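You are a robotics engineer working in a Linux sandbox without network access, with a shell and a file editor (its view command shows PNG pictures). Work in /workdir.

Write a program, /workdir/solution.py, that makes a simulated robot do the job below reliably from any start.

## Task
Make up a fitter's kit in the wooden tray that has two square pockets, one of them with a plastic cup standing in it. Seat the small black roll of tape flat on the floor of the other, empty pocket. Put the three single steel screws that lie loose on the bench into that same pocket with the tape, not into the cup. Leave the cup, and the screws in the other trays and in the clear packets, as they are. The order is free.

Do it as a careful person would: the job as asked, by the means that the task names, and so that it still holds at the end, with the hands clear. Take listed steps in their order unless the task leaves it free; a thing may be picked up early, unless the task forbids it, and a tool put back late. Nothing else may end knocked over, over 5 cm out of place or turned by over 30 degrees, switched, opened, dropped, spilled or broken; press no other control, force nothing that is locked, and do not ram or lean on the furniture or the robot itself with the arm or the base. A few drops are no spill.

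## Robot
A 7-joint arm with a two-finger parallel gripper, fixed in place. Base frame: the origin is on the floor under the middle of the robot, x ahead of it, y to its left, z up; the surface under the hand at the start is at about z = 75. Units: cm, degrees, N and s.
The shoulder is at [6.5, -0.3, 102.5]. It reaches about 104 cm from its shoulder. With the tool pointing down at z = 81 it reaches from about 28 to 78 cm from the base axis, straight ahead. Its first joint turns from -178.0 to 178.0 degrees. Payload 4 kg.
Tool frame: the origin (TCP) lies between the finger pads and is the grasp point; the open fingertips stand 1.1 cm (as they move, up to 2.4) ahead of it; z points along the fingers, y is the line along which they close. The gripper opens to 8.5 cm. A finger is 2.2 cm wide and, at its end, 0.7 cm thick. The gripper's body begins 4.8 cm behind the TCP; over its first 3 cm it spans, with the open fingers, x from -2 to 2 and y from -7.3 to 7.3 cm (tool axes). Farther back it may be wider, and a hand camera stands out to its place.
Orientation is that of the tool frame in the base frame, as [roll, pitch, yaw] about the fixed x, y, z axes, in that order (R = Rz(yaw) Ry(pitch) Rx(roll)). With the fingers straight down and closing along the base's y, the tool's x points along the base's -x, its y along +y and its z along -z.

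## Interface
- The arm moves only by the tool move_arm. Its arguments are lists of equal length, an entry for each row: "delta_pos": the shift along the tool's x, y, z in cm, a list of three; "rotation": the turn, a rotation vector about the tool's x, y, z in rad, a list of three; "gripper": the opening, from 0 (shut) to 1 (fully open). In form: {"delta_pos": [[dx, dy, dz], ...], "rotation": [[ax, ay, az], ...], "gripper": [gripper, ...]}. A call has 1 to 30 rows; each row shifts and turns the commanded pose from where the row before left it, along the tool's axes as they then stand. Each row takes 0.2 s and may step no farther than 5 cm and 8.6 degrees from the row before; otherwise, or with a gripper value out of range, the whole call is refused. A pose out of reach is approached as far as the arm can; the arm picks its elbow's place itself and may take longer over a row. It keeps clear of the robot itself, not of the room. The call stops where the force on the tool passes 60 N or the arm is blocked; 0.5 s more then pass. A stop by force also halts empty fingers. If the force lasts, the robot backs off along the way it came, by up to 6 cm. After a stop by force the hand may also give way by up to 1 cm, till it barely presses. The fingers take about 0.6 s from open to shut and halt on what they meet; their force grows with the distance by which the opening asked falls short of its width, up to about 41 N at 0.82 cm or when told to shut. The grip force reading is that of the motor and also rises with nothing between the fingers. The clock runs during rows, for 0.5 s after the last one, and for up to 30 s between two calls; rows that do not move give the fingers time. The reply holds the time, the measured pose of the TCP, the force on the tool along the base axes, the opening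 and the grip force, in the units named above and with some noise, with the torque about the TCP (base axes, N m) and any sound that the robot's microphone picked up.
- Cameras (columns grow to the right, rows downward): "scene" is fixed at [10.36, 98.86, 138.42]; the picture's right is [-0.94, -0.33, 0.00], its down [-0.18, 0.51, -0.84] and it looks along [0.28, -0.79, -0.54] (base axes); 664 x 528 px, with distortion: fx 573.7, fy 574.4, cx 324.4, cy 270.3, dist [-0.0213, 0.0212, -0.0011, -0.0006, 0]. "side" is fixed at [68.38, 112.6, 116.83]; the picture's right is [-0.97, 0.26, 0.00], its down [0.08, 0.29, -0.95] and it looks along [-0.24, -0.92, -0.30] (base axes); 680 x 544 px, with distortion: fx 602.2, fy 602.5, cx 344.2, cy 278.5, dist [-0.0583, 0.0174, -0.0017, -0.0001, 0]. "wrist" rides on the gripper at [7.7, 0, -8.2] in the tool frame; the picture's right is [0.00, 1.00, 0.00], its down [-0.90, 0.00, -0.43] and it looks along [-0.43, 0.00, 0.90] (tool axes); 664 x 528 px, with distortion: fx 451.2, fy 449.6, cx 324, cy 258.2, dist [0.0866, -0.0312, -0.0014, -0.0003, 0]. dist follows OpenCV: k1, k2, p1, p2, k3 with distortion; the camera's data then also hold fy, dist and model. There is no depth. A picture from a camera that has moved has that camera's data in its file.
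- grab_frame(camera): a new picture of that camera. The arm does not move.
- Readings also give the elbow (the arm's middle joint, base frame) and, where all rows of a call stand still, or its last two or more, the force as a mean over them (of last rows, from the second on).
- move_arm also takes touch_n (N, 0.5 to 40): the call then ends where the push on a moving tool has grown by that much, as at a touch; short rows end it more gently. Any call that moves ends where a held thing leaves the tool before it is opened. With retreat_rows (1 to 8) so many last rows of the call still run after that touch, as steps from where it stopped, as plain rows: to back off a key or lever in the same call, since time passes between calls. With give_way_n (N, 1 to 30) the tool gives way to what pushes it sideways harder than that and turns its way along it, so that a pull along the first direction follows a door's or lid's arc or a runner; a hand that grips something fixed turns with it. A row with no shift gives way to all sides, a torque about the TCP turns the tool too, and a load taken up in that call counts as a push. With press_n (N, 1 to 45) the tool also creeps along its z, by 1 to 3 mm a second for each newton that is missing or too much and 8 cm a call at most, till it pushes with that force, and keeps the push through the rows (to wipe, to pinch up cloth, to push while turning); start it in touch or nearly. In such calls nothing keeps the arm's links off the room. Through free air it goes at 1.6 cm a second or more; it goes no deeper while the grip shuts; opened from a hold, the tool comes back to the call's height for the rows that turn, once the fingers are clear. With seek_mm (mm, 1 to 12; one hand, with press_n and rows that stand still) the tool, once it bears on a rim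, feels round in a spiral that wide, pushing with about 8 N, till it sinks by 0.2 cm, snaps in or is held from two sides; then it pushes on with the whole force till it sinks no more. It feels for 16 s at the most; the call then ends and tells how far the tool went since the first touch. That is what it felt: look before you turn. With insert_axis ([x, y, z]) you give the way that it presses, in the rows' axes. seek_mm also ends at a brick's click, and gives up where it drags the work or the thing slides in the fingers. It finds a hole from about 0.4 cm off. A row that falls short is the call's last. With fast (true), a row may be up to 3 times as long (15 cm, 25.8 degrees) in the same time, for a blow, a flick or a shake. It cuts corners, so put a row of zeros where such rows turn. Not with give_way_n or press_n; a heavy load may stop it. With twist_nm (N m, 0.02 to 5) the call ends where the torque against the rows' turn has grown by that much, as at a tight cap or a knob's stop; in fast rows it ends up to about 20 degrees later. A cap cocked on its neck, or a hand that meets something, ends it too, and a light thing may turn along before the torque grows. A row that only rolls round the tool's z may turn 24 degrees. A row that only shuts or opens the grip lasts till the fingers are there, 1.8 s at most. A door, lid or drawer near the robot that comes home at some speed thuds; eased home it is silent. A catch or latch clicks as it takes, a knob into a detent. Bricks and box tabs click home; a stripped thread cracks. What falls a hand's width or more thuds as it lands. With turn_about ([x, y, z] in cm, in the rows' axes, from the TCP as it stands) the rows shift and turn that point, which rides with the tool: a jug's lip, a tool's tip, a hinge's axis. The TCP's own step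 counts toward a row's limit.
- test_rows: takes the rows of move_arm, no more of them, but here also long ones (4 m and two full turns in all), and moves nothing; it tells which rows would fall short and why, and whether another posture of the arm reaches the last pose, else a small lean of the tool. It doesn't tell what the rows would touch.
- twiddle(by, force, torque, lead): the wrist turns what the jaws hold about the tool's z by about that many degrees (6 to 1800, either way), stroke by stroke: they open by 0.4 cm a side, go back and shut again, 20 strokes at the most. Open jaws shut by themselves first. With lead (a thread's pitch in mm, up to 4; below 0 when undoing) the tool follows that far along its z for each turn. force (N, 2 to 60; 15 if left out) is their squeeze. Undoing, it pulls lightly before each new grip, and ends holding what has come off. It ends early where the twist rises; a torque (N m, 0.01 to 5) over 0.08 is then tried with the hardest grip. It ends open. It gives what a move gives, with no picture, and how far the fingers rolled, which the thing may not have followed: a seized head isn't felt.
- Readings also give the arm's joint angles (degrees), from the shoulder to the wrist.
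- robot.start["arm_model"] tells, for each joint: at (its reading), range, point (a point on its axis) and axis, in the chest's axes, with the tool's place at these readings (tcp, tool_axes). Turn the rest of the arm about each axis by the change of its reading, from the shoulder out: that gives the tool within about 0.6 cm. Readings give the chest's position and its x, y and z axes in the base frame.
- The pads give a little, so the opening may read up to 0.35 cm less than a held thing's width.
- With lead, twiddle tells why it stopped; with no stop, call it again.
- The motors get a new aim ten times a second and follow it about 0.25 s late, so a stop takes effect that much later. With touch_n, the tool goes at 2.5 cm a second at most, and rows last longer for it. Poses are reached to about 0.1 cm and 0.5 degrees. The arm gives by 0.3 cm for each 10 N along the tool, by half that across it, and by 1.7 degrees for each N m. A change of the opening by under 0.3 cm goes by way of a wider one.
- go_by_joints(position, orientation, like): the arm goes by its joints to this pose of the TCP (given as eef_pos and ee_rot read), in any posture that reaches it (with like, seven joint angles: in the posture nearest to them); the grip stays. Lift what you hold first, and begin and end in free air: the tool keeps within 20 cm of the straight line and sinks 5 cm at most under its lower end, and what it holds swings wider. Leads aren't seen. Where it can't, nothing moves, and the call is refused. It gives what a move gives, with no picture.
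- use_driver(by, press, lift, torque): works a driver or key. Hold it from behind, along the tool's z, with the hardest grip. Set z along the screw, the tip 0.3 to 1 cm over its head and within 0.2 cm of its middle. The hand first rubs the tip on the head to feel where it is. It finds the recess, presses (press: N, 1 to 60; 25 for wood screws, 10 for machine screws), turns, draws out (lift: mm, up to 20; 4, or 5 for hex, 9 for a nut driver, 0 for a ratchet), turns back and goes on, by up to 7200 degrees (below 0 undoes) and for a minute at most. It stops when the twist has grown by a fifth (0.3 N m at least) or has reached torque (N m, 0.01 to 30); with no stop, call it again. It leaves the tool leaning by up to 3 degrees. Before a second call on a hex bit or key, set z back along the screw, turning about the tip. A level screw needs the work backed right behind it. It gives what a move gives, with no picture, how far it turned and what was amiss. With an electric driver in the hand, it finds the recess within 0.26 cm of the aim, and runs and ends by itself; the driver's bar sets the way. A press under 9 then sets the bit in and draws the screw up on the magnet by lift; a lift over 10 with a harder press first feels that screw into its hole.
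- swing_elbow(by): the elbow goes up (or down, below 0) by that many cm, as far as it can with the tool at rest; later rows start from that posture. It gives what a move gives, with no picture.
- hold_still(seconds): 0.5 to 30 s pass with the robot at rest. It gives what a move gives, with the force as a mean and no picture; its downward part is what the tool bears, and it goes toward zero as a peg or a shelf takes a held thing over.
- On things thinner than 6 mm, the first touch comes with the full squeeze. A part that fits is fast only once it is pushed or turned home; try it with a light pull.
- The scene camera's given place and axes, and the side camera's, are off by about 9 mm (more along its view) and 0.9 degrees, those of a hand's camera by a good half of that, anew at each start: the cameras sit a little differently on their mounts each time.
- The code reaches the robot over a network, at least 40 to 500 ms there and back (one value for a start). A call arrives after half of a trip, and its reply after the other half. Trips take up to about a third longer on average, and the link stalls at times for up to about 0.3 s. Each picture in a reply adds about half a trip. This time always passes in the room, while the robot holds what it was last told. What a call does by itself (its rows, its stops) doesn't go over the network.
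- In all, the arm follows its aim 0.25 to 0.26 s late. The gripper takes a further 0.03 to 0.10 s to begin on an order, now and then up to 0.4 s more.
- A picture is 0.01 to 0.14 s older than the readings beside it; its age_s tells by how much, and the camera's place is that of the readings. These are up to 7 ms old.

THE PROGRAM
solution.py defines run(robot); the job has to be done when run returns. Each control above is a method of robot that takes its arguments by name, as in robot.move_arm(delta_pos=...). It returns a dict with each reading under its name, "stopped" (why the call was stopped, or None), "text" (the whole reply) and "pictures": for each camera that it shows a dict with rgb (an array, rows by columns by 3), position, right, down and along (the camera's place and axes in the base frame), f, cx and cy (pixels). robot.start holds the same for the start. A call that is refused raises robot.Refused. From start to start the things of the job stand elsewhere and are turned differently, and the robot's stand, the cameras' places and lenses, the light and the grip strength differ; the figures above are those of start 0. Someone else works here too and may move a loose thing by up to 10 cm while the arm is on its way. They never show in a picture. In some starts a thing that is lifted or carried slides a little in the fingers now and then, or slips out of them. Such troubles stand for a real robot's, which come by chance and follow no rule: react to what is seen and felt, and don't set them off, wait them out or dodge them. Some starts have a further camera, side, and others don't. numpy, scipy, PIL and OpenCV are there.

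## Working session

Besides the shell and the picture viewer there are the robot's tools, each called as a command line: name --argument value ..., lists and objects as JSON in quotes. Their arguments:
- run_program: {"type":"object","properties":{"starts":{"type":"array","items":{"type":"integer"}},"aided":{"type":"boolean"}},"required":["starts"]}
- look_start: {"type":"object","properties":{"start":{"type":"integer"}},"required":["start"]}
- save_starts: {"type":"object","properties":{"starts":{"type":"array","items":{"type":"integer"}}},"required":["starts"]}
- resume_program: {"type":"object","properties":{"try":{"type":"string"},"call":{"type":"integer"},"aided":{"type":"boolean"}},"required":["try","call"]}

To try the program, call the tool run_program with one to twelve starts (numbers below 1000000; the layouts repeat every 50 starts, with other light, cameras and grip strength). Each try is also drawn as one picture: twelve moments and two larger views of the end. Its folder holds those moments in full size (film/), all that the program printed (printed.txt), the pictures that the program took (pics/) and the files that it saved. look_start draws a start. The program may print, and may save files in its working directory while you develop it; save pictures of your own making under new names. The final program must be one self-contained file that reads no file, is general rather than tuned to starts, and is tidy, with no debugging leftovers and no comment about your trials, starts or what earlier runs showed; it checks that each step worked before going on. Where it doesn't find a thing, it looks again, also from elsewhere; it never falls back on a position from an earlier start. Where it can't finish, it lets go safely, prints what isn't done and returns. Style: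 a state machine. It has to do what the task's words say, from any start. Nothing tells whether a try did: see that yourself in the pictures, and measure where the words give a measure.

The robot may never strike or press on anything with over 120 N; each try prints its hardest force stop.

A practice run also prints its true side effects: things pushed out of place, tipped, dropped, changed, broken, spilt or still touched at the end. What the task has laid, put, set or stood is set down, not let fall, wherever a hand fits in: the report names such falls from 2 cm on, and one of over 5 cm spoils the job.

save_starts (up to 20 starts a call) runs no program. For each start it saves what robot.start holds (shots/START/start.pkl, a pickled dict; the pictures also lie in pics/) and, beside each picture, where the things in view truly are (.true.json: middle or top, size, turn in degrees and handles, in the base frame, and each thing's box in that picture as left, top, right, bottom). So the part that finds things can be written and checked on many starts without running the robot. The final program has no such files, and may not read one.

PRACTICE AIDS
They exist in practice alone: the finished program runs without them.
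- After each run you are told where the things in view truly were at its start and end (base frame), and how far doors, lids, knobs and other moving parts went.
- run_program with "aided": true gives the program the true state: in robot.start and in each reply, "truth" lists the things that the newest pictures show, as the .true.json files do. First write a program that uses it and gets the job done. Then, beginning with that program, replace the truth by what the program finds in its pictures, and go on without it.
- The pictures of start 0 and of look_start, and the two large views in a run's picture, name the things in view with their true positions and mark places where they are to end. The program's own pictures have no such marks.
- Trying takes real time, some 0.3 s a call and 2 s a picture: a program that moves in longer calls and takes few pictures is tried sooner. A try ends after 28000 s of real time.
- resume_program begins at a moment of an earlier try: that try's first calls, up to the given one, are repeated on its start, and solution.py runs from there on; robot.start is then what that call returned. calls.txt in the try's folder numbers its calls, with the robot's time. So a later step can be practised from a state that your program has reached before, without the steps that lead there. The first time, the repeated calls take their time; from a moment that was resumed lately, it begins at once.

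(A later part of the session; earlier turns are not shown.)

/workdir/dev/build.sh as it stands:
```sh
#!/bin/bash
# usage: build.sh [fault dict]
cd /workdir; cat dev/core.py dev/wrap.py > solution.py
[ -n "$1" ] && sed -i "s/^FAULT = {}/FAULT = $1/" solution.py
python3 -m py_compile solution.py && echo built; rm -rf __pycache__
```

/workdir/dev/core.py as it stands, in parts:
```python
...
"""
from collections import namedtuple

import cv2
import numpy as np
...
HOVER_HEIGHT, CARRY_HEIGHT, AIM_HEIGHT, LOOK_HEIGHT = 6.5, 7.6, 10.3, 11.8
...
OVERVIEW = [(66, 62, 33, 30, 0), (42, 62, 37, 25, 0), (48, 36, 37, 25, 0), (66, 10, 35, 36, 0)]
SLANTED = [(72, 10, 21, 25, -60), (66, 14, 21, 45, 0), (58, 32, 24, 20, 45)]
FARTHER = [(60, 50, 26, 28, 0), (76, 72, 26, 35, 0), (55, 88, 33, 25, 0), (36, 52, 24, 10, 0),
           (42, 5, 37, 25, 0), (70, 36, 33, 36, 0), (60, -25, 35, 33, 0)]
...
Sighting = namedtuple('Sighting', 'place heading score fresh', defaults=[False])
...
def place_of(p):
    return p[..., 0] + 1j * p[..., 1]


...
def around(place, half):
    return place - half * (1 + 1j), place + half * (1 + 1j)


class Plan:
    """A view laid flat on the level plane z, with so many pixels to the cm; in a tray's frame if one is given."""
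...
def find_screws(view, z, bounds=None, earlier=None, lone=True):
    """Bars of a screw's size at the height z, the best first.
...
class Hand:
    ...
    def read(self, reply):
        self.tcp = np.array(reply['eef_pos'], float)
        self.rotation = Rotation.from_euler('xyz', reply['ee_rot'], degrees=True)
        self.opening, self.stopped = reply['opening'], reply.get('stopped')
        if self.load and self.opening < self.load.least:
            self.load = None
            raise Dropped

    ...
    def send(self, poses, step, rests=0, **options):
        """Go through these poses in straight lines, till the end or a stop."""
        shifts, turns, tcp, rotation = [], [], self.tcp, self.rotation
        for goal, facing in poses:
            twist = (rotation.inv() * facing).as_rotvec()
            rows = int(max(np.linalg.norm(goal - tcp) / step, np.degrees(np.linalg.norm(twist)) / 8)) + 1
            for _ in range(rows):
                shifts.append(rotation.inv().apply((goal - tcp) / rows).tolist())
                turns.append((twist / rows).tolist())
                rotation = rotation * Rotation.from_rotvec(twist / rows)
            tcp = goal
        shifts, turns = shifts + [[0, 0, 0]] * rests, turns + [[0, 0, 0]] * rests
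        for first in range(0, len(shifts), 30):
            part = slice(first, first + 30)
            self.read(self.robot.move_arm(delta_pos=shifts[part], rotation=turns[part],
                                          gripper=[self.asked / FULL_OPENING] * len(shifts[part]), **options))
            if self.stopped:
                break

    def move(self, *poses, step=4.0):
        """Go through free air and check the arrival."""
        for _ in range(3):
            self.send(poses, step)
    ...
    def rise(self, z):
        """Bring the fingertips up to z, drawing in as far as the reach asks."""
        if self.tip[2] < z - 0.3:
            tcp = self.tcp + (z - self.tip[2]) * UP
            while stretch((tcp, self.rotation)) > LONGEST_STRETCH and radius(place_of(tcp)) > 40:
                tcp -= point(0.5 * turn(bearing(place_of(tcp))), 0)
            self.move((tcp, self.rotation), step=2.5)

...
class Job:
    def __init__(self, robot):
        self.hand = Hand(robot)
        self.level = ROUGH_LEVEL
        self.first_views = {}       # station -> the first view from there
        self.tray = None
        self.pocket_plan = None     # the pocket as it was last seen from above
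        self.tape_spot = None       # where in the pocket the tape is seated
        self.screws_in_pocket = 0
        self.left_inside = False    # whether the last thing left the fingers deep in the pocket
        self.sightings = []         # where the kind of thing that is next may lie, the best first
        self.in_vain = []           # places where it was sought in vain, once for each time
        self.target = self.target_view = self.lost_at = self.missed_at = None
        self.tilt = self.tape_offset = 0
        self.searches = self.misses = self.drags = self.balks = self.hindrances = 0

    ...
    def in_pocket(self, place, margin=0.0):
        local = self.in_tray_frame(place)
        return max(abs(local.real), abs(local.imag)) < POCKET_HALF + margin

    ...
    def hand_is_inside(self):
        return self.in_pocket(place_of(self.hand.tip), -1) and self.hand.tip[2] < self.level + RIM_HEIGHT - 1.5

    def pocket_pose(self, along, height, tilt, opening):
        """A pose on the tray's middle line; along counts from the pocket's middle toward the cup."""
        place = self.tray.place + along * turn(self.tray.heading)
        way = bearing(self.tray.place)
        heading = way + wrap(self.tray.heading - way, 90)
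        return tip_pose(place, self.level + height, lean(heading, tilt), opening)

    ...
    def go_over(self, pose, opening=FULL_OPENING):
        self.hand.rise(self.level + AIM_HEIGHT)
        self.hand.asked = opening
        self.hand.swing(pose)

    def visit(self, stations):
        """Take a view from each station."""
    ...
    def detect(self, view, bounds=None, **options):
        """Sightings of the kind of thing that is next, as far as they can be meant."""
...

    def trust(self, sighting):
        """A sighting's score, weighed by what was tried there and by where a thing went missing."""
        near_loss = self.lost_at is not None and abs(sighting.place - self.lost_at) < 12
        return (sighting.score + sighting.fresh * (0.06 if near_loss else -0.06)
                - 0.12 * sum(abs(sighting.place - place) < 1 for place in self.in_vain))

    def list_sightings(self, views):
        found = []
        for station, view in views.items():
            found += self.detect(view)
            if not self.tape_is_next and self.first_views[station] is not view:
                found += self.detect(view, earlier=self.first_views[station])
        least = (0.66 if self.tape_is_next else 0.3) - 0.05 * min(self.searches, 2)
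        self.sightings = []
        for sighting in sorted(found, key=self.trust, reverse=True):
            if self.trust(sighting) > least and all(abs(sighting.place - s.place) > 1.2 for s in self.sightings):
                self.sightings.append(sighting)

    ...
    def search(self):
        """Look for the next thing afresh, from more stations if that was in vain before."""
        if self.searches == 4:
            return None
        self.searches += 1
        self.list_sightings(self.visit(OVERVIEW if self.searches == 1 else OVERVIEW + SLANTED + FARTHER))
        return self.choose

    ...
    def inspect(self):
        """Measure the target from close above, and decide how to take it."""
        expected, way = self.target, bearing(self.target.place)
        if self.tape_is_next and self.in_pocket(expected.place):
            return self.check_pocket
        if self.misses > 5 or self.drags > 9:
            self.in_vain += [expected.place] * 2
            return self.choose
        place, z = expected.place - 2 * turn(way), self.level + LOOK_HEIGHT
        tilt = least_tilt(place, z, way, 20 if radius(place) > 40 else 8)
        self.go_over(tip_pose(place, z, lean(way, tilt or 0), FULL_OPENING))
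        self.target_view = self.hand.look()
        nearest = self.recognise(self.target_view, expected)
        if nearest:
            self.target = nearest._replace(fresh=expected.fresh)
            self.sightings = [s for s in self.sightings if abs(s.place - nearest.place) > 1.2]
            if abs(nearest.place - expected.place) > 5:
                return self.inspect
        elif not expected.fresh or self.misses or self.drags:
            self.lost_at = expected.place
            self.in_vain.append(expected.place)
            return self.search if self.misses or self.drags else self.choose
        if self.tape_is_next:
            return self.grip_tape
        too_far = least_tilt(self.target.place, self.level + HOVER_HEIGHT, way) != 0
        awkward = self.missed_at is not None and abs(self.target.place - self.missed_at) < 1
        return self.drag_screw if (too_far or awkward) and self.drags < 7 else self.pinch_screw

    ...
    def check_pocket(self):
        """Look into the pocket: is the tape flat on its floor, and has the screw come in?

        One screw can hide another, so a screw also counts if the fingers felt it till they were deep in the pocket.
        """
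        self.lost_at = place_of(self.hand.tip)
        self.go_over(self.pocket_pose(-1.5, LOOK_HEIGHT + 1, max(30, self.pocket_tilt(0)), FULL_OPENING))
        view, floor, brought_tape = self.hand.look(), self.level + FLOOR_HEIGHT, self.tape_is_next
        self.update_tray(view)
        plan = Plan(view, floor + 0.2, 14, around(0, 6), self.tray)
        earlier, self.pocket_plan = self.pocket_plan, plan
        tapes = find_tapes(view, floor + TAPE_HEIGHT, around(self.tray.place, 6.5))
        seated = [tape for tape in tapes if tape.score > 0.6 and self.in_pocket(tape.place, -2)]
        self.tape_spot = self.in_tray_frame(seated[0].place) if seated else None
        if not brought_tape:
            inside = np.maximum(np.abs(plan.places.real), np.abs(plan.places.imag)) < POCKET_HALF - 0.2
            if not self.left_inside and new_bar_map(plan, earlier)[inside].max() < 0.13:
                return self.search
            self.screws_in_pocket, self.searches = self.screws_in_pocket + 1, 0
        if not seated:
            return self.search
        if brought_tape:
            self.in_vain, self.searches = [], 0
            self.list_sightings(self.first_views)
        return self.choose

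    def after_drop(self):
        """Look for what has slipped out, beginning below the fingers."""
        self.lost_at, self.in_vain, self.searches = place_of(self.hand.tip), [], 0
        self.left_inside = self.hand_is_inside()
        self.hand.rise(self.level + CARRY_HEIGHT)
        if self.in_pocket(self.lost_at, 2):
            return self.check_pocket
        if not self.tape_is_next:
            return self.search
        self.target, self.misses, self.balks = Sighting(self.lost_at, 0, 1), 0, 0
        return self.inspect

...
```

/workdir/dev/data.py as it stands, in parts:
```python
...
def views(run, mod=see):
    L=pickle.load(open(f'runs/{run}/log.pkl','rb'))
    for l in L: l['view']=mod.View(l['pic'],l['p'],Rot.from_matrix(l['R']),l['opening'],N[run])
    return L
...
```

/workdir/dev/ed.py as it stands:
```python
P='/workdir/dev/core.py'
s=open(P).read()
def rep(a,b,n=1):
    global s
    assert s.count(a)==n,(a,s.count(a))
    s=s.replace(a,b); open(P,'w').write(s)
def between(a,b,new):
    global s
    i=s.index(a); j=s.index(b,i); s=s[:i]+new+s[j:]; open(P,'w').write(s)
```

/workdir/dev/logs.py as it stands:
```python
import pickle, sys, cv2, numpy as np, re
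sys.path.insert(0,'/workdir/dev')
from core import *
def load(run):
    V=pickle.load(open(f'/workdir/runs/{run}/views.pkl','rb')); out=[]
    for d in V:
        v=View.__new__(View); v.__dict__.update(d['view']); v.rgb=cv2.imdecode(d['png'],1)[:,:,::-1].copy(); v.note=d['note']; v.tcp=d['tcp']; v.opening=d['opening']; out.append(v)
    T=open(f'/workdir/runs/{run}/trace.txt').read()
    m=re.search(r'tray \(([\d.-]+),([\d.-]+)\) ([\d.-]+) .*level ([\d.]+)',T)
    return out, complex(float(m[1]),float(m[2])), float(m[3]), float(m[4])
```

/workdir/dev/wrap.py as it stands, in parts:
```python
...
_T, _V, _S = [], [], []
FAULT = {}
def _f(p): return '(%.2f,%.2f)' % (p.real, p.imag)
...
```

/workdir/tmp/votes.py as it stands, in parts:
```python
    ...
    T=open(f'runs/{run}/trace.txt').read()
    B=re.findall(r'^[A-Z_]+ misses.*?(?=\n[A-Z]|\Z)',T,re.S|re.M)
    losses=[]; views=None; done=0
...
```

View /workdir/tmp/a.png

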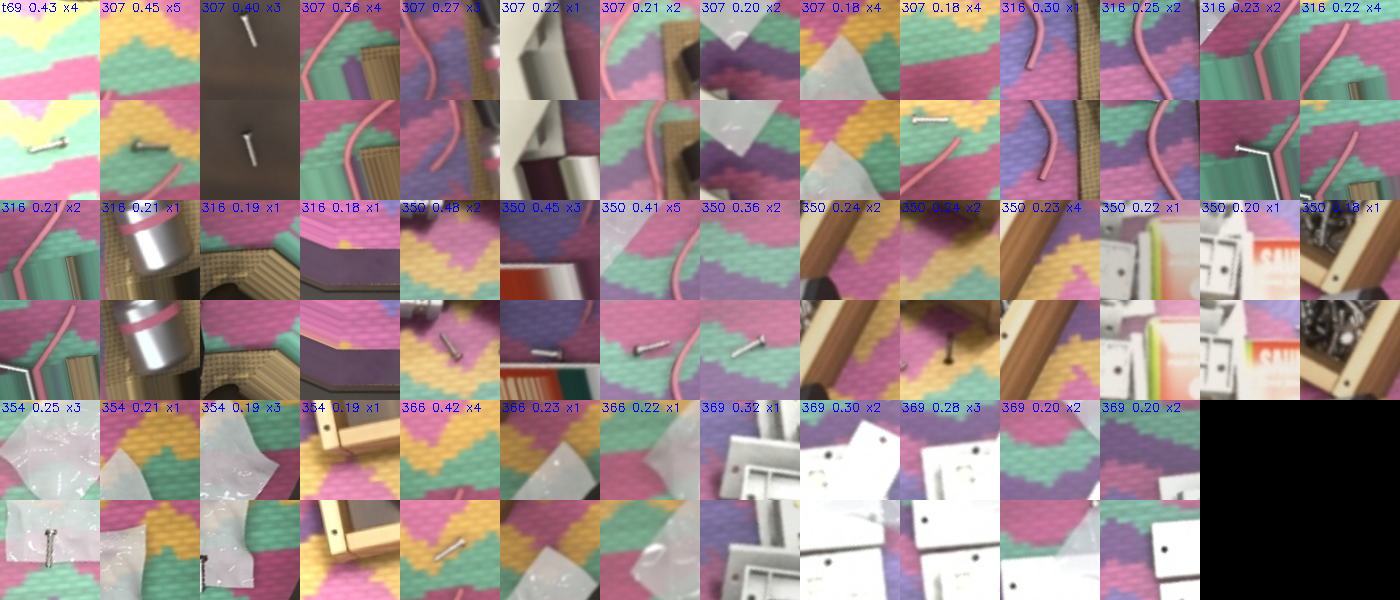

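```bash
cd /workdir && python3 - <<'E'
import sys; sys.path.insert(0,'dev')
from ed import *
rep('''            if self.stopped:
                break

    def move(''','''            if self.stopped:
                if self.load:
                    self.read(dict(self.robot.hold_still(seconds=0.5), stopped=self.stopped))
                break

    def move(''')
rep('''        """Go through these poses in straight lines, till the end or a stop."""''','''        """Go through these poses in straight lines. At a stop, wait there to feel whether the load is still held."""''')
rep('''        self.target = self.target_view = self.lost_at = self.missed_at = None
''','''        self.losses = []            # places where one went missing
        self.target = self.target_view = self.missed_at = None
''')
between("    def trust(self, sighting):","        least = (0.66",'''    def new_screws(self, views):
        """Bars that have turned up near a loss. Two views must agree, and the poorer one gives the score."""
        found = [(station, sighting) for station, view in views.items() if self.first_views[station] is not view
                 for place in self.losses
                 for sighting in self.detect(view, around(place, 11), earlier=self.first_views[station])]
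        return [a._replace(score=min(a.score, b.score))
                for (here, a), (there, b) in combinations(found, 2) if here != there and abs(a.place - b.place) < 0.6]

    def trust(self, sighting):
        """A sighting's score, weighed by whether it is new and by what was tried there."""
        return sighting.score + 0.05 * sighting.fresh - 0.12 * sum(abs(sighting.place - p) < 1 for p in self.in_vain)

    def list_sightings(self, views):
        found = [sighting for view in views.values() for sighting in self.detect(view)]
        if not self.tape_is_next:
            found += self.new_screws(views)
''')
rep("from collections import namedtuple\n","from collections import namedtuple\nfrom itertools import combinations\n")
rep("self.visit(OVERVIEW if self.searches == 1 else OVERVIEW + SLANTED + FARTHER)","self.visit(OVERVIEW + SLANTED + (FARTHER if self.searches > 1 else []))")
rep('''        elif not expected.fresh or self.misses or self.drags:
            self.lost_at = expected.place
            self.in_vain.append(expected.place)
''','''        elif not (expected.fresh and expected.score > 0.21) or self.misses or self.drags:
            self.in_vain.append(expected.place)
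            if all(abs(expected.place - place) > 5 for place in self.losses) and not expected.fresh:
                self.losses.append(expected.place)
''')
rep('''        self.lost_at = place_of(self.hand.tip)
        self.go_over(self.pocket_pose(-1.5''','''        self.go_over(self.pocket_pose(-1.5''')
rep("            self.in_vain, self.searches = [], 0\n            self.list_sightings","            self.in_vain, self.losses, self.searches = [], [], 0\n            self.list_sightings")
rep('''        self.lost_at, self.in_vain, self.searches = place_of(self.hand.tip), [], 0
        self.left_inside = self.hand_is_inside()
        self.hand.rise(self.level + CARRY_HEIGHT)
        if self.in_pocket(self.lost_at, 2):''','''        place, self.in_vain, self.searches = place_of(self.hand.tip), [], 0
        self.losses.append(place)
        self.left_inside = self.hand_is_inside()
        self.hand.rise(self.level + CARRY_HEIGHT)
        if self.in_pocket(place, 2):''')
rep("Sighting(self.lost_at, 0, 1), 0, 0","Sighting(place, 0, 1), 0, 0")
E
rm -rf dev/__pycache__; grep -n "lost_at" dev/core.py; awk 'length>120' dev/core.py; sed -n '/def inspect/,/def grip_tape/p' dev/core.py
```

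```text
    def inspect(self):
        """Measure the target from close above, and decide how to take it."""
        expected, way = self.target, bearing(self.target.place)
        if self.tape_is_next and self.in_pocket(expected.place):
            return self.check_pocket
        if self.misses > 5 or self.drags > 9:
            self.in_vain += [expected.place] * 2
            return self.choose
        place, z = expected.place - 2 * turn(way), self.level + LOOK_HEIGHT
        tilt = least_tilt(place, z, way, 20 if radius(place) > 40 else 8)
        self.go_over(tip_pose(place, z, lean(way, tilt or 0), FULL_OPENING))
        self.target_view = self.hand.look()
        nearest = self.recognise(self.target_view, expected)
        if nearest:
            self.target = nearest._replace(fresh=expected.fresh)
            self.sightings = [s for s in self.sightings if abs(s.place - nearest.place) > 1.2]
            if abs(nearest.place - expected.place) > 5:
                return self.inspect
        elif not (expected.fresh and expected.score > 0.21) or self.misses or self.drags:
            self.in_vain.append(expected.place)
            if all(abs(expected.place - place) > 5 for place in self.losses) and not expected.fresh:
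                self.losses.append(expected.place)
            return self.search if self.misses or self.drags else self.choose
        if self.tape_is_next:
            return self.grip_tape
        too_far = least_tilt(self.target.place, self.level + HOVER_HEIGHT, way) != 0
        awkward = self.missed_at is not None and abs(self.target.place - self.missed_at) < 1
        return self.drag_screw if (too_far or awkward) and self.drags < 7 else self.pinch_screw

    def grip_tape(self):
```

```bash
cd /workdir && python3 - <<'E'
import sys; sys.path.insert(0,'dev')
from ed import *
rep("            if all(abs(expected.place - place) > 5 for place in self.losses) and not expected.fresh:\n","            if not expected.fresh:\n")
E
rm -rf dev/__pycache__; sed -i "s/FAULT = {}/FAULT = {}/" dev/wrap.py; dev/build.sh "dict(late=1)"
```

```text
built
```

run_program --starts '[351,352,355,358,362,363,367,368]'

```text
start 351: the program ran to its end; ended at 425 s after 217 calls; force stops 0; side effects: none; picture: runs/026_start351/film.png
truly, at the start (base frame, cm): black insulating tape middle [39.3, 55.1, 75.9], turned 117.0 degrees; screw middle [25.4, 30.6, 75.2], turned 2.0 degrees; screw middle [28.4, 34.7, 75.2], turned -29.0 degrees; screw middle [33.1, 52.9, 75.2], turned 39.0 degrees; blanking plate middle [45.4, 27.4, 76.8], turned 180.0 degrees; spare phone middle [31.4, 23.2, 75.5], turned -82.0 degrees; blanking plate middle [51.8, 28.5, 78.2], turned -97.0 degrees; blanking plate middle [50.3, 27.7, 76.6], turned 37.0 degrees; earbud case lid middle [39.9, 13.2, 77.4], turned to -0.0 degrees (shut 0.0, open 100.0); blanking plate middle [50.6, 25.0, 76.5], turned -180.0 degrees; green bottle cap middle [49.1, 21.2, 76.2], turned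 -90.0 degrees; earbud case middle [39.9, 13.4, 76.0], turned -42.0 degrees; blanking plate middle [54.2, 28.9, 76.4], turned -96.0 degrees; fennel sachet middle [50.5, 21.1, 75.4], its own corners [[46.4, 24.6, 75.4], [46.4, 17.6, 75.4], [54.5, 17.6, 75.4], [54.5, 24.6, 75.4]], 100% lying open; blanking plate middle [57.6, 26.1, 77.4], turned 152.0 degrees; socket insert middle [57.1, 27.2, 76.0], turned 7.0 degrees
truly, at the end (base frame, cm): black insulating tape middle [80.0, 12.4, 76.6], turned 84.0 degrees; divided wooden tray near part top [81.5, 12.7, 75.7], turned 11.0 degrees; screw middle [84.2, 13.3, 75.9], turned -77.0 degrees; screw middle [83.7, 13.1, 75.9], turned -85.0 degrees; screw middle [84.8, 13.5, 75.9], turned -69.0 degrees; divided wooden tray middle [85.8, 13.5, 77.9], turned 11.0 degrees; plastic cup middle [90.4, 14.5, 79.5], turned -90.0 degrees; screw tray middle [79.8, 27.7, 77.9], turned -29.0 degrees; oil bottle cap middle [62.4, 15.5, 76.6], turned 111.0 degrees; clear wrapper middle [66.7, 24.0, 75.5], its own corners [[63.0, 24.4, 76.2], [66.9, 20.2, 75.4], [70.5, 23.5, 75.2], [66.2, 27.9, 75.6]], 100% lying open; blanking plate middle [98.3, 17.4, 76.5], turned 32.0 degrees; small oil bottle middle [60.3, 14.7, 76.5], turned 111.0 degrees; pink string middle [62.2, 19.1, 75.4]; blanking plate middle [100.5, 10.8, 76.1], turned 149.0 degrees; blanking plate middle [100.4, 15.3, 75.5], turned 8.0 degrees; piano switch rocker middle [72.5, 34.2, 76.6], turned to -0.0 degrees (shut 0.0, open 10.0)
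truly, parts that move: earbud case lid turns from 0 (shut) to 100 (open) degrees: -0 at the start, -0 to -0 on the way, -0 at the end; piano switch rocker turns from 0 (shut) to 10 (open) degrees: 0 at the start, 0 to 0 on the way, 0 at the end; piano switch rocker turns from 0 (shut) to 10 (open) degrees: 0 at the start, 0 to 0 on the way, 0 at the end; piano switch rocker turns from 0 (shut) to 10 (open) degrees: -0 at the start, -0 to -0 on the way, -0 at the end; piano switch rocker turns from 0 (shut) to 10 (open) degrees: 0 at the start, 0 to 0 on the way, 0 at the end; piano switch rocker turns from 0 (shut) to 10 (open) degrees: 0 at the start, 0 to 0 on the way, 0 at the end; piano switch rocker turns from 0 (shut) to 10 (open) degrees: -0 at the start, -0 to -0 on the way, -0 at the end; piano switch rocker turns from 0 (shut) to 10 (open) degrees: -0 at the start, -0 to -0 on the way, -0 at the end
V | i T c a s k | i p c a s k | i p c a s k | SEARCH | SEARCH | i p c FAULT@(67.10,20.99) DROP SEARCH | i p c a s k | .

start 352: the program ran to its end; ended at 442 s after 219 calls; force stops 0; side effects: none; picture: runs/026_start352/film.png
truly, at the start (base frame, cm): black insulating tape middle [41.1, 60.2, 75.9], turned -136.0 degrees; screw middle [40.7, 66.5, 75.2], turned 170.0 degrees; screw middle [42.7, 78.2, 75.2], turned 117.0 degrees; screw middle [43.2, 53.7, 75.2], turned 90.0 degrees; spare phone middle [36.4, 28.2, 75.5], turned -82.0 degrees
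truly, at the end (base frame, cm): black insulating tape middle [84.8, 17.4, 76.6], turned -176.0 degrees; divided wooden tray near part top [86.3, 17.7, 75.7], turned 11.0 degrees; screw middle [89.1, 18.2, 75.9], turned 100.0 degrees; screw middle [88.6, 18.1, 75.9], turned 108.0 degrees; screw middle [88.0, 17.8, 75.9], turned 115.0 degrees; divided wooden tray middle [90.6, 18.5, 77.9], turned 11.0 degrees; plastic cup middle [95.3, 19.4, 79.5], turned -90.0 degrees; screw tray middle [84.8, 32.7, 77.9], turned -29.0 degrees; oil bottle cap middle [67.4, 20.5, 76.6], turned 111.0 degrees; clear wrapper middle [71.0, 29.4, 75.6], its own corners [[67.2, 29.5, 75.6], [71.6, 25.7, 76.4], [74.8, 29.1, 75.3], [70.3, 33.0, 76.2]], 100% lying open; small oil bottle middle [65.3, 19.6, 76.5], turned 111.0 degrees; pink string middle [67.2, 24.1, 75.4]; blanking plate middle [103.3, 22.4, 76.5], turned 32.0 degrees; blanking plate middle [105.5, 15.8, 76.1], turned 149.0 degrees; blanking plate middle [105.4, 20.3, 75.5], turned 8.0 degrees; piano switch rocker middle [77.5, 39.2, 76.6], turned to -0.0 degrees (shut 0.0, open 10.0)
truly, parts that move: piano switch rocker turns from 0 (shut) to 10 (open) degrees: 0 at the start, 0 to 0 on the way, -0 at the end; earbud case lid turns from 0 (shut) to 100 (open) degrees: -0 at the start, -0 to -0 on the way, -0 at the end; piano switch rocker turns from 0 (shut) to 10 (open) degrees: 0 at the start, 0 to 0 on the way, 0 at the end; piano switch rocker turns from 0 (shut) to 10 (open) degrees: 0 at the start, 0 to 0 on the way, 0 at the end; piano switch rocker turns from 0 (shut) to 10 (open) degrees: 0 at the start, 0 to 0 on the way, 0 at the end
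V | i T c a s k | i p c FAULT@(74.70,15.51) DROP SEARCH | i d i d i p c a s k | i p c a s k | SEARCH | i d i d i p c a s k | .

start 355: the program ran to its end; ended at 380 s after 170 calls; force stops 0; side effects: none; picture: runs/026_start355/film.png
truly, at the start (base frame, cm): black insulating tape middle [30.1, 56.3, 75.9], turned -156.0 degrees; screw middle [49.9, 61.5, 75.2], turned 126.0 degrees; screw middle [33.5, 70.2, 75.2], turned 48.0 degrees; screw middle [38.9, 43.2, 75.2], turned 157.0 degrees; earbud case lid middle [44.9, 13.2, 77.4], turned to -0.0 degrees (shut 0.0, open 100.0); jute sacking middle [57.4, -9.4, 76.0], its own corners [[37.2, 13.5, 75.3], [46.9, -39.6, 75.2], [79.9, -33.6, 75.4], [69.6, 17.4, 75.4]], 70% lying open; black phone middle [54.9, 10.1, 75.9], turned -71.0 degrees; earbud case middle [44.9, 13.4, 76.0], turned -42.0 degrees; green bottle cap middle [54.1, 21.2, 76.2], turned -90.0 degrees; small oil bottle middle [65.3, 14.7, 76.5], turned 111.0 degrees; fennel sachet middle [55.5, 21.1, 75.4], its own corners [[51.4, 24.6, 75.4], [51.4, 17.6, 75.4], [59.5, 17.6, 75.4], [59.5, 24.6, 75.4]], 100% lying open; oil bottle cap middle [67.4, 15.5, 76.6], turned 111.0 degrees; spare phone middle [36.4, 23.2, 75.5], turned -82.0 degrees; blanking plate middle [55.6, 25.0, 76.5], turned -180.0 degrees
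truly, at the end (base frame, cm): black insulating tape middle [84.5, 13.0, 76.6], turned 150.0 degrees; divided wooden tray near part top [86.2, 13.3, 75.7], turned 9.0 degrees; screw middle [89.1, 13.7, 75.9], turned 97.0 degrees; screw middle [87.7, 13.6, 75.9], turned -81.0 degrees; screw middle [88.6, 13.7, 75.9], turned 105.0 degrees; divided wooden tray middle [90.5, 13.9, 77.9], turned 9.0 degrees; plastic cup middle [95.2, 14.7, 79.5], turned -93.0 degrees; screw tray middle [84.8, 27.7, 77.9], turned -29.0 degrees; oil bottle cap middle [67.4, 15.5, 76.6], turned 111.0 degrees; clear wrapper middle [70.9, 24.4, 75.6], its own corners [[67.2, 24.5, 75.6], [71.6, 20.7, 76.4], [74.8, 24.1, 75.3], [70.3, 28.1, 76.2]], 100% lying open; small oil bottle middle [65.3, 14.7, 76.5], turned 111.0 degrees; pink string middle [67.2, 19.1, 75.4]; blanking plate middle [103.3, 17.4, 76.5], turned 32.0 degrees; blanking plate middle [105.5, 10.8, 76.1], turned 149.0 degrees; blanking plate middle [105.4, 15.3, 75.5], turned 8.0 degrees; piano switch rocker middle [77.5, 34.2, 76.6], turned to -0.0 degrees (shut 0.0, open 10.0)
truly, parts that move: earbud case lid turns from 0 (shut) to 100 (open) degrees: -0 at the start, -0 to -0 on the way, -0 at the end; piano switch rocker turns from 0 (shut) to 10 (open) degrees: -0 at the start, -0 to -0 on the way, -0 at the end; piano switch rocker turns from 0 (shut) to 10 (open) degrees: 0 at the start, 0 to 0 on the way, 0 at the end; piano switch rocker turns from 0 (shut) to 10 (open) degrees: 0 at the start, 0 to 0 on the way, 0 at the end; piano switch rocker turns from 0 (shut) to 10 (open) degrees: 0 at the start, 0 to 0 on the way, 0 at the end
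V | i T c a s k | i d i p c FAULT@(74.49,10.63) DROP SEARCH | i d i p c a s k | i p c a s k | i p c a s k | .

start 358: the program ran to its end; ended at 321 s after 169 calls; force stops 0; side effects: none; picture: runs/026_start358/film.png
truly, at the start (base frame, cm): black insulating tape middle [41.7, 61.6, 75.9], turned 139.0 degrees; divided wooden tray near part top [81.5, 17.7, 75.7], turned 11.0 degrees; screw middle [43.3, 50.8, 75.2], turned 100.0 degrees; screw middle [32.4, 70.1, 75.2], turned -72.0 degrees; screw middle [28.3, 61.7, 75.2], turned -13.0 degrees; spare phone middle [31.4, 28.2, 75.5], turned -82.0 degrees; earbud case lid middle [39.9, 18.2, 77.4], turned to -0.0 degrees (shut 0.0, open 100.0); earbud case middle [39.9, 18.3, 76.0], turned -42.0 degrees; blanking plate middle [45.4, 32.4, 76.8], turned 180.0 degrees; green bottle cap middle [49.1, 26.2, 76.2], turned -90.0 degrees; blanking plate middle [51.8, 33.5, 78.2], turned -97.0 degrees; blanking plate middle [50.3, 32.7, 76.6], turned 37.0 degrees
truly, at the end (base frame, cm): black insulating tape middle [79.9, 17.9, 76.6], turned 137.0 degrees; divided wooden tray near part top [81.3, 18.1, 75.7], turned 10.0 degrees; screw middle [84.3, 18.6, 75.9], turned 106.0 degrees; screw middle [83.6, 18.9, 76.0], turned -65.0 degrees; screw middle [83.2, 18.6, 75.9], turned -72.0 degrees; divided wooden tray middle [85.6, 18.8, 77.9], turned 10.0 degrees; plastic cup middle [90.2, 19.6, 79.5], turned -92.0 degrees; screw tray middle [79.8, 32.7, 77.9], turned -29.0 degrees; oil bottle cap middle [62.4, 20.5, 76.6], turned 111.0 degrees; clear wrapper middle [66.0, 29.4, 75.6], its own corners [[62.2, 29.5, 75.6], [66.6, 25.7, 76.4], [69.8, 29.1, 75.3], [65.3, 33.0,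 76.2]], 100% lying open; small oil bottle middle [60.3, 19.6, 76.5], turned 111.0 degrees; pink string middle [62.2, 24.1, 75.4]; blanking plate middle [98.3, 22.4, 76.5], turned 32.0 degrees; blanking plate middle [100.5, 15.8, 76.1], turned 149.0 degrees; blanking plate middle [100.4, 20.3, 75.5], turned 8.0 degrees; piano switch rocker middle [72.5, 39.2, 76.6], turned to -0.0 degrees (shut 0.0, open 10.0)
truly, parts that move: earbud case lid turns from 0 (shut) to 100 (open) degrees: -0 at the start, -0 to -0 on the way, -0 at the end; piano switch rocker turns from 0 (shut) to 10 (open) degrees: 0 at the start, 0 to 0 on the way, -0 at the end; piano switch rocker turns from 0 (shut) to 10 (open) degrees: 0 at the start, 0 to 0 on the way, 0 at the end; piano switch rocker turns from 0 (shut) to 10 (open) degrees: 0 at the start, 0 to 0 on the way, 0 at the end; piano switch rocker turns from 0 (shut) to 10 (open) degrees: 0 at the start, 0 to 0 on the way, 0 at the end
V | i T i i T c a s k | i p c FAULT@(68.38,19.38) DROP SEARCH | i p c a s k | i p c a s k | i d i p c a s k | .

start 362: the program ran to its end; ended at 297 s after 159 calls; force stops 0; side effects: none; picture: runs/026_start362/film.png
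truly, at the start (base frame, cm): black insulating tape middle [42.7, 33.9, 75.9], turned -133.0 degrees; divided wooden tray near part top [81.5, 12.7, 75.7], turned 11.0 degrees; screw middle [29.9, 57.4, 75.2], turned -44.0 degrees; screw middle [43.3, 64.2, 75.2], turned 3.0 degrees; screw middle [30.9, 48.9, 75.2], turned -122.0 degrees; spare phone middle [31.4, 23.2, 75.5], turned -82.0 degrees; blanking plate middle [45.4, 27.4, 76.8], turned 180.0 degrees; blanking plate middle [51.8, 28.5, 78.2], turned -97.0 degrees; blanking plate middle [50.3, 27.7, 76.6], turned 37.0 degrees; earbud case lid middle [39.9, 13.2, 77.4], turned to -0.0 degrees (shut 0.0, open 100.0); blanking plate middle [50.6, 25.0, 76.5], turned -180.0 degrees; green bottle cap middle [49.1, 21.2, 76.2], turned -90.0 degrees; earbud case middle [39.9, 13.4, 76.0], turned -42.0 degrees; blanking plate middle [54.2, 28.9, 76.4], turned -96.0 degrees; fennel sachet middle [50.5, 21.1, 75.4], its own corners [[46.4, 24.6, 75.4], [46.4, 17.6, 75.4], [54.5, 17.6, 75.4], [54.5, 24.6, 75.4]], 100% lying open; blanking plate middle [57.6, 26.1, 77.4], turned 152.0 degrees
truly, at the end (base frame, cm): black insulating tape middle [80.2, 12.7, 76.6], turned -167.0 degrees; divided wooden tray near part top [81.4, 12.9, 75.7], turned 10.0 degrees; screw middle [83.9, 13.4, 75.9], turned -76.0 degrees; screw middle [83.4, 13.5, 75.9], turned -89.0 degrees; screw middle [84.4, 13.5, 75.9], turned 101.0 degrees; divided wooden tray middle [85.7, 13.7, 77.9], turned 10.0 degrees; plastic cup middle [90.3, 14.6, 79.5], turned -91.0 degrees; screw tray middle [79.8, 27.7, 77.9], turned -29.0 degrees; oil bottle cap middle [62.4, 15.5, 76.6], turned 111.0 degrees; clear wrapper middle [65.9, 24.4,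 75.6], its own corners [[62.2, 24.5, 75.6], [66.6, 20.7, 76.4], [69.8, 24.1, 75.3], [65.3, 28.1, 76.2]], 100% lying open; blanking plate middle [98.3, 17.4, 76.5], turned 32.0 degrees; small oil bottle middle [60.3, 14.7, 76.5], turned 111.0 degrees; pink string middle [62.2, 19.1, 75.4]; blanking plate middle [100.5, 10.8, 76.1], turned 149.0 degrees; blanking plate middle [100.4, 15.3, 75.5], turned 8.0 degrees; piano switch rocker middle [72.5, 34.2, 76.6], turned to -0.0 degrees (shut 0.0, open 10.0)
truly, parts that move: earbud case lid turns from 0 (shut) to 100 (open) degrees: -0 at the start, -0 to -0 on the way, -0 at the end; piano switch rocker turns from 0 (shut) to 10 (open) degrees: 0 at the start, 0 to 0 on the way, 0 at the end; piano switch rocker turns from 0 (shut) to 10 (open) degrees: 0 at the start, 0 to 0 on the way, 0 at the end; piano switch rocker turns from 0 (shut) to 10 (open) degrees: 0 at the start, 0 to 0 on the way, -0 at the end; piano switch rocker turns from 0 (shut) to 10 (open) degrees: -0 at the start, -0 to -0 on the way, -0 at the end; piano switch rocker turns from 0 (shut) to 10 (open) degrees: 0 at the start, 0 to 0 on the way, 0 at the end
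V | i T c a s k | i p c FAULT@(69.94,10.77) DROP SEARCH | i p c a s k | i d i p c a s k | i p c a s k | .

start 363: the program ran to its end; ended at 284 s after 146 calls; force stops 0; side effects: none; picture: runs/026_start363/film.png
truly, at the start (base frame, cm): black insulating tape middle [34.3, 49.2, 75.9], turned 71.0 degrees; screw middle [26.3, 36.5, 75.2], turned -171.0 degrees; screw middle [30.4, 37.2, 75.2], turned 131.0 degrees; screw middle [27.7, 46.9, 75.2], turned 30.0 degrees; blanking plate middle [45.4, 22.4, 76.8], turned 180.0 degrees; earbud case lid middle [39.9, 8.2, 77.4], turned to -0.0 degrees (shut 0.0, open 100.0); blanking plate middle [51.8, 23.5, 78.2], turned -97.0 degrees; green bottle cap middle [49.1, 16.2, 76.2], turned -90.0 degrees; blanking plate middle [50.6, 20.0, 76.5], turned -180.0 degrees; blanking plate middle [50.3, 22.7, 76.6], turned 37.0 degrees; earbud case middle [39.9, 8.3, 76.0], turned -42.0 degrees; fennel sachet middle [50.5, 16.1, 75.4], its own corners [[46.4, 19.6, 75.4], [46.4, 12.6, 75.4], [54.5, 12.6, 75.4], [54.5, 19.6, 75.4]], 100% lying open; spare phone middle [31.4, 18.2, 75.5], turned -82.0 degrees; blanking plate middle [54.2, 23.9, 76.4], turned -97.0 degrees; blanking plate middle [57.6, 21.1, 77.4], turned 152.0 degrees; black phone middle [49.9, 5.1, 75.9], turned -71.0 degrees
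truly, at the end (base frame, cm): black insulating tape middle [80.0, 7.8, 76.6], turned 20.0 degrees; divided wooden tray near part top [81.4, 8.0, 75.7], turned 10.0 degrees; screw middle [83.7, 8.4, 76.3], turned 108.0 degrees; screw middle [83.7, 8.5, 75.9], turned 95.0 degrees; screw middle [84.2, 8.7, 75.9], turned -81.0 degrees; divided wooden tray middle [85.7, 8.8, 77.9], turned 10.0 degrees; plastic cup middle [90.3, 9.6, 79.5], turned -91.0 degrees; screw tray middle [79.8, 22.7, 77.9], turned -29.0 degrees; oil bottle cap middle [62.4, 10.5, 76.6], turned 111.0 degrees; clear wrapper middle [66.0, 19.4, 75.6], its own corners [[62.2, 19.5, 75.6], [66.6, 15.7, 76.4], [69.8, 19.1, 75.3], [65.3, 23.0, 76.2]], 100% lying open; blanking plate middle [98.3, 12.4, 76.5], turned 32.0 degrees; pink string middle [62.2, 14.1, 75.4]; small oil bottle middle [60.3, 9.6, 76.5], turned 111.0 degrees; blanking plate middle [100.5, 5.8, 76.1], turned 149.0 degrees; blanking plate middle [100.4, 10.3, 75.5], turned 8.0 degrees; piano switch rocker middle [72.5, 29.2, 76.6], turned to -0.0 degrees (shut 0.0, open 10.0)
truly, parts that move: earbud case lid turns from 0 (shut) to 100 (open) degrees: -0 at the start, -0 to -0 on the way, -0 at the end; piano switch rocker turns from 0 (shut) to 10 (open) degrees: 0 at the start, 0 to 0 on the way, 0 at the end; piano switch rocker turns from 0 (shut) to 10 (open) degrees: 0 at the start, 0 to 0 on the way, 0 at the end; piano switch rocker turns from 0 (shut) to 10 (open) degrees: -0 at the start, -0 to -0 on the way, -0 at the end
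V | i T c a s k | i p c FAULT@(68.93,10.03) DROP SEARCH | i p c a s k | i p c a s k | i p c a s k | .

start 367: the program ran to its end; ended at 312 s after 159 calls; force stops 0; side effects: none; picture: runs/026_start367/film.png
truly, at the start (base frame, cm): black insulating tape middle [24.4, 50.2, 75.9], turned 132.0 degrees; screw middle [27.2, 33.7, 75.2], turned 148.0 degrees; screw middle [40.0, 69.0, 75.2], turned 146.0 degrees; screw middle [39.1, 32.9, 75.2], turned 113.0 degrees; spare phone middle [31.4, 23.2, 75.5], turned -82.0 degrees; blanking plate middle [45.4, 27.4, 76.8], turned 180.0 degrees; blanking plate middle [51.8, 28.5, 78.2], turned -97.0 degrees; blanking plate middle [50.3, 27.7, 76.6], turned 37.0 degrees; earbud case lid middle [39.9, 13.2, 77.4], turned to -0.0 degrees (shut 0.0, open 100.0); blanking plate middle [50.6, 25.0, 76.5], turned -180.0 degrees; green bottle cap middle [49.1, 21.2, 76.2], turned -90.0 degrees; earbud case middle [39.9, 13.3, 76.0], turned -42.0 degrees; blanking plate middle [54.2, 28.9, 76.4], turned -97.0 degrees; fennel sachet middle [50.5, 21.1, 75.4], its own corners [[46.4, 24.6, 75.4], [46.4, 17.6, 75.4], [54.5, 17.6, 75.4], [54.5, 24.6, 75.4]], 100% lying open; blanking plate middle [57.6, 26.1, 77.4], turned 152.0 degrees; socket insert middle [57.1, 27.2, 76.0], turned 7.0 degrees
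truly, at the end (base frame, cm): black insulating tape middle [80.2, 11.9, 76.6], turned 78.0 degrees; divided wooden tray near part top [81.5, 12.3, 75.7], turned 13.0 degrees; screw middle [83.4, 12.5, 75.9], turned 120.0 degrees; screw middle [84.5, 12.7, 75.9], turned 97.0 degrees; screw middle [84.0, 12.7, 75.9], turned 107.0 degrees; divided wooden tray middle [85.7, 13.2, 77.9], turned 13.0 degrees; plastic cup middle [90.4, 14.2, 79.5], turned -88.0 degrees; screw tray middle [79.8, 27.7, 77.9], turned -29.0 degrees; oil bottle cap middle [62.4, 15.5, 76.6], turned 111.0 degrees; blanking plate middle [98.3, 17.4, 76.5], turned 32.0 degrees; clear wrapper middle [66.0, 24.4, 75.5], its own corners [[62.1, 24.5, 75.5], [66.6, 20.7, 76.2], [69.8, 24.1, 75.3], [65.3, 28.1, 76.0]], 100% lying open; small oil bottle middle [60.3, 14.6, 76.5], turned 111.0 degrees; pink string middle [62.2, 19.1, 75.4]; blanking plate middle [100.5, 10.8, 76.1], turned 149.0 degrees; blanking plate middle [100.4, 15.3, 75.5], turned 8.0 degrees; blanking plate middle [102.4, 13.2, 76.5], turned -32.0 degrees
truly, parts that move: earbud case lid turns from 0 (shut) to 100 (open) degrees: -0 at the start, -0 to -0 on the way, -0 at the end; piano switch rocker turns from 0 (shut) to 10 (open) degrees: 0 at the start, 0 to 0 on the way, 0 at the end; piano switch rocker turns from 0 (shut) to 10 (open) degrees: 0 at the start, 0 to 0 on the way, 0 at the end; piano switch rocker turns from 0 (shut) to 10 (open) degrees: -0 at the start, -0 to -0 on the way, -0 at the end; piano switch rocker turns from 0 (shut) to 10 (open) degrees: -0 at the start, -0 to -0 on the way, -0 at the end; piano switch rocker turns from 0 (shut) to 10 (open) degrees: 0 at the start, 0 to 0 on the way, 0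 at the end
V | i T c a s k | i p c FAULT@(62.96,29.90) DROP SEARCH | i d i p c a s k | i p c a s k | i p c a s k | .

start 368: the program ran to its end; ended at 1015 s after 464 calls; force stops 0; side effects: wrapper was pushed out of place; screw was dropped, not set down; screw was let fall 7 cm into its place; picture: runs/026_start368/film.png
truly, at the start (base frame, cm): black insulating tape middle [30.4, 58.7, 75.9], turned 146.0 degrees; screw middle [37.4, 65.8, 75.2], turned -100.0 degrees; screw middle [36.2, 52.8, 75.2], turned -111.0 degrees; screw middle [32.1, 35.0, 75.2], turned -116.0 degrees; jute sacking middle [57.4, -9.4, 76.0], its own corners [[37.2, 13.5, 75.3], [46.9, -39.6, 75.2], [79.9, -33.6, 75.4], [69.6, 17.3, 75.4]], 70% lying open; earbud case lid middle [44.9, 13.2, 77.4], turned to -0.0 degrees (shut 0.0, open 100.0); black phone middle [54.9, 10.1, 75.9], turned -71.0 degrees; earbud case middle [44.9, 13.3, 76.0], turned -42.0 degrees; small oil bottle middle [65.3, 14.6, 76.5], turned 111.0 degrees; green bottle cap middle [54.1, 21.2, 76.2], turned -90.0 degrees; fennel sachet middle [55.5, 21.1, 75.4], its own corners [[51.4, 24.6, 75.4], [51.4, 17.6, 75.4], [59.5, 17.6, 75.4], [59.5, 24.6, 75.4]], 100% lying open; oil bottle cap middle [67.4, 15.5, 76.6], turned 111.0 degrees; spare phone middle [36.4, 23.2, 75.5], turned -82.0 degrees; blanking plate middle [55.6, 25.0, 76.5], turned -180.0 degrees; blanking plate middle [50.4, 27.4, 76.8], turned 180.0 degrees; pink string middle [67.2, 19.1, 75.4]
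truly, at the end (base frame, cm): black insulating tape middle [85.0, 12.4, 76.6], turned 84.0 degrees; divided wooden tray near part top [86.4, 12.6, 75.7], turned 11.0 degrees; screw middle [71.5, 11.9, 75.4], turned 8.0 degrees; screw middle [89.1, 13.2, 75.9], turned -75.0 degrees; screw middle [68.9, 26.7, 75.4], turned -106.0 degrees; oil bottle cap middle [67.6, 15.2, 76.5], turned 101.0 degrees; small oil bottle middle [65.3, 14.8, 76.5], turned 101.0 degrees; blanking plate middle [62.6, 26.1, 77.4], turned 152.0 degrees; pink string middle [69.6, 14.8, 75.4]; blanking plate middle [56.8, 28.5, 78.2], turned -97.0 degrees; socket insert middle [62.1, 27.2, 76.0], turned 7.0 degrees; blanking plate middle [55.6, 25.0, 76.5], turned 180.0 degrees; green bottle cap middle [54.1, 21.2, 76.2], turned -90.0 degrees; blanking plate middle [59.2, 28.9, 76.4], turned -97.0 degrees; clear wrapper middle [65.5, 29.8, 75.9], its own corners [[62.0, 29.3, 76.9], [65.2, 33.0, 76.5], [69.1, 30.7, 75.2], [65.0, 26.2, 75.6]], 90% lying open; fennel sachet middle [55.5, 21.1, 75.4], its own corners [[51.4, 24.6, 75.4], [51.4, 17.6, 75.4], [59.5, 17.6, 75.4], [59.5, 24.6, 75.4]], 100% lying open
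truly, parts that move: earbud case lid turns from 0 (shut) to 100 (open) degrees: -0 at the start, -0 to -0 on the way, -0 at the end; piano switch rocker turns from 0 (shut) to 10 (open) degrees: -0 at the start, -0 to -0 on the way, 0 at the end; piano switch rocker turns from 0 (shut) to 10 (open) degrees: 0 at the start, 0 to 0 on the way, 0 at the end; piano switch rocker turns from 0 (shut) to 10 (open) degrees: 0 at the start, 0 to 0 on the way, 0 at the end; piano switch rocker turns from 0 (shut) to 10 (open) degrees: 0 at the start, 0 to 0 on the way, 0 at the end; piano switch rocker turns from 0 (shut) to 10 (open) degrees: 0 at the start, 0 to 0 on the way, 0 at the end; piano switch rocker turns from 0 (shut) to 10 (open) degrees: -0 at the start, -0 to -0 on the way, -0 at the end; piano switch rocker turns from 0 (shut) to 10 (open) degrees: 0 at the start, 0 to 0 on the way, 0 at the end
Not done: only 1 of 3 screws are in the pocket.
V | i T c a s k | i p c a s k | i p c FAULT@(70.10,26.38) DROP SEARCH | i d i p c DROP SEARCH | i p i d i p i d i SEARCH | i | i | i p i d i p i p i p i d i p i p i | i | SEARCH | i p i d i p i d i p i SEARCH | i p i SEARCH .
```

```bash
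cd /workdir && for r in 026_start351 026_start352; do echo == $r; grep -E "sightings" runs/$r/trace.txt | cut -c1-140; done; echo == 368; sed -E 's/ j \[[^]]*\]//' runs/026_start368/trace.txt | awk '/^AFTER_DROP/{n++} n>=1' | grep -E "^(PINCH|DRAG|SEARCH|AFTER|SET_DOWN|INSPECT|CARRY)|sightings|target|view|left the" | cut -c1-150 | sed -E 's/ misses.*//' | tr '\n' ';' | sed -E 's/;   view/ v/g; s/;  target/ →/g' | tr ';' '\n' | head -40
```

```text
== 026_start351
  sightings (39.25,55.10) 0.95 cpu 15.9
  sightings (33.09,52.84) 0.51 (25.32,30.64) 0.41 cpu 15.1
  sightings (25.32,30.64) 0.41 cpu 0.3
  sightings  cpu 0.3
  sightings  cpu 14.8
  sightings (28.33,34.69) 0.26 cpu 26.7
  sightings (67.90,20.89) 0.38* cpu 17.0
  sightings  cpu 0.4
== 026_start352
  sightings (41.06,60.24) 0.85 cpu 14.4
  sightings (43.12,53.77) 0.49 (42.60,78.24) 0.49 (40.67,66.49) 0.43 cpu 13.9
  sightings (42.60,78.24) 0.49 (74.39,15.11) 0.42* (40.66,66.49) 0.43 cpu 16.7
  sightings (74.39,15.11) 0.42* cpu 0.4
  sightings  cpu 0.4
  sightings (40.42,76.59) 0.54 (81.86,12.78) 0.20* cpu 15.5
  sightings (81.86,12.78) 0.20* cpu 0.4
== 368
AFTER_DROP
SEARCH v 14 v 15 v 16 v 17 v 18 v 19 v 20
  sightings (37.38,65.84) 0.42 cpu 15.7 → (37.38,65.84) 80 s0.42 
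INSPECT v 21 → (37.38,65.79) 80 s0.49 
DRAG_SCREW
INSPECT v 22 → (35.83,61.92) 145 s0.31 
PINCH_SCREW
CARRY
   t300 tip [73.19 16.79 82.6 ] err 6.55 F [0.4, -1.5, 0.4] open 1.63/0N  stopped in row 23: the held thing left the tool
 t
AFTER_DROP
SEARCH v 23 v 24 v 25 v 26 v 27 v 28 v 29
  sightings (71.47,16.81) 0.41* cpu 17.4 → (71.47,16.81) 18 s0.41 *
INSPECT v 30 → (71.47,16.87) 4 s0.15 *
PINCH_SCREW
INSPECT v 31 → (71.47,16.82) 4 s0.21 *
DRAG_SCREW
INSPECT v 32 → (69.71,18.59) 52 s0.20 
PINCH_SCREW
INSPECT v 33 → (69.56,18.91) 39 s0.21 
DRAG_SCREW
INSPECT v 34 → (70.27,16.51) 39 s0.21 
SEARCH v 35 v 36 v 37 v 38 v 39 v 40 v 41 v 42 v 43 v 44 v 45 v 46 v 47 v 48
  sightings (68.34,17.92) 0.18* (46.09,12.82) 0.23 (61.91,14.17) 0.17* (80.06,16.40) 0.17* cpu 33.6 → (68.34,17.92) 170 s0.18 *
INSPECT v 49 → (68.34,17.92) 170 s0.18 * → (46.09,12.82) 133 s0.23 
INSPECT v 50 → (46.09,12.82) 133 s0.23  → (61.91,14.17) 95 s0.17 *
INSPECT v 51 → (60.98,14.78) 118 s0.22 *
PINCH_SCREW
INSPECT v 52 → (61.00,14.74) 120 s0.25 *
DRAG_SCREW
INSPECT v 53 → (61.00,14.75) 119 s0.26 *
PINCH_SCREW
INSPECT v 54 → (63.34,14.21) 109 s0.26 *
PINCH_SCREW
INSPECT v 55 → (60.91,14.72) 119 s0.27 *
PINCH_SCREW
INSPECT v 56 → (60.97,14.90) 120 s0.24 *
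DRAG_SCREW
INSPECT v 57 → (61.03,14.80) 119 s0.26 *
PINCH_SCREW
```

```bash
cd /workdir && cat > tmp/s351.py <<'E'
import sys; sys.path.insert(0,'/workdir/dev')
from logs import *
tiles=[]
for run,cs in (('026_start351',[25.4+30.6j,28.4+34.7j]),('026_start352',[42.7+78.2j])):
    views,tp,th,level=load(run)
    for c in cs:
        for i in range(7):
            P=Plan(views[i],level+0.1,16,around(c,5))
            if P.seen[80,80]:
                s=[x.score for x in find_screws(views[i],level+0.1,around(c,6)) if abs(x.place-c)<1]
                im=np.ascontiguousarray((P.rgb*np.where(P.seen,1,0.4)[...,None]).astype(np.uint8)[:160,:160][::-1,::-1]); cv2.putText(im,'%s v%d %.2f'%(run[-3:],i,max(s,default=0)),(2,14),0,0.5,(255,255,0),1); tiles.append(im)
cv2.imwrite('tmp/a.png',np.hstack(tiles)[:,:,::-1])
E
python3 tmp/s351.py; rm -rf dev/__pycache__
```

```text
(no output)
```

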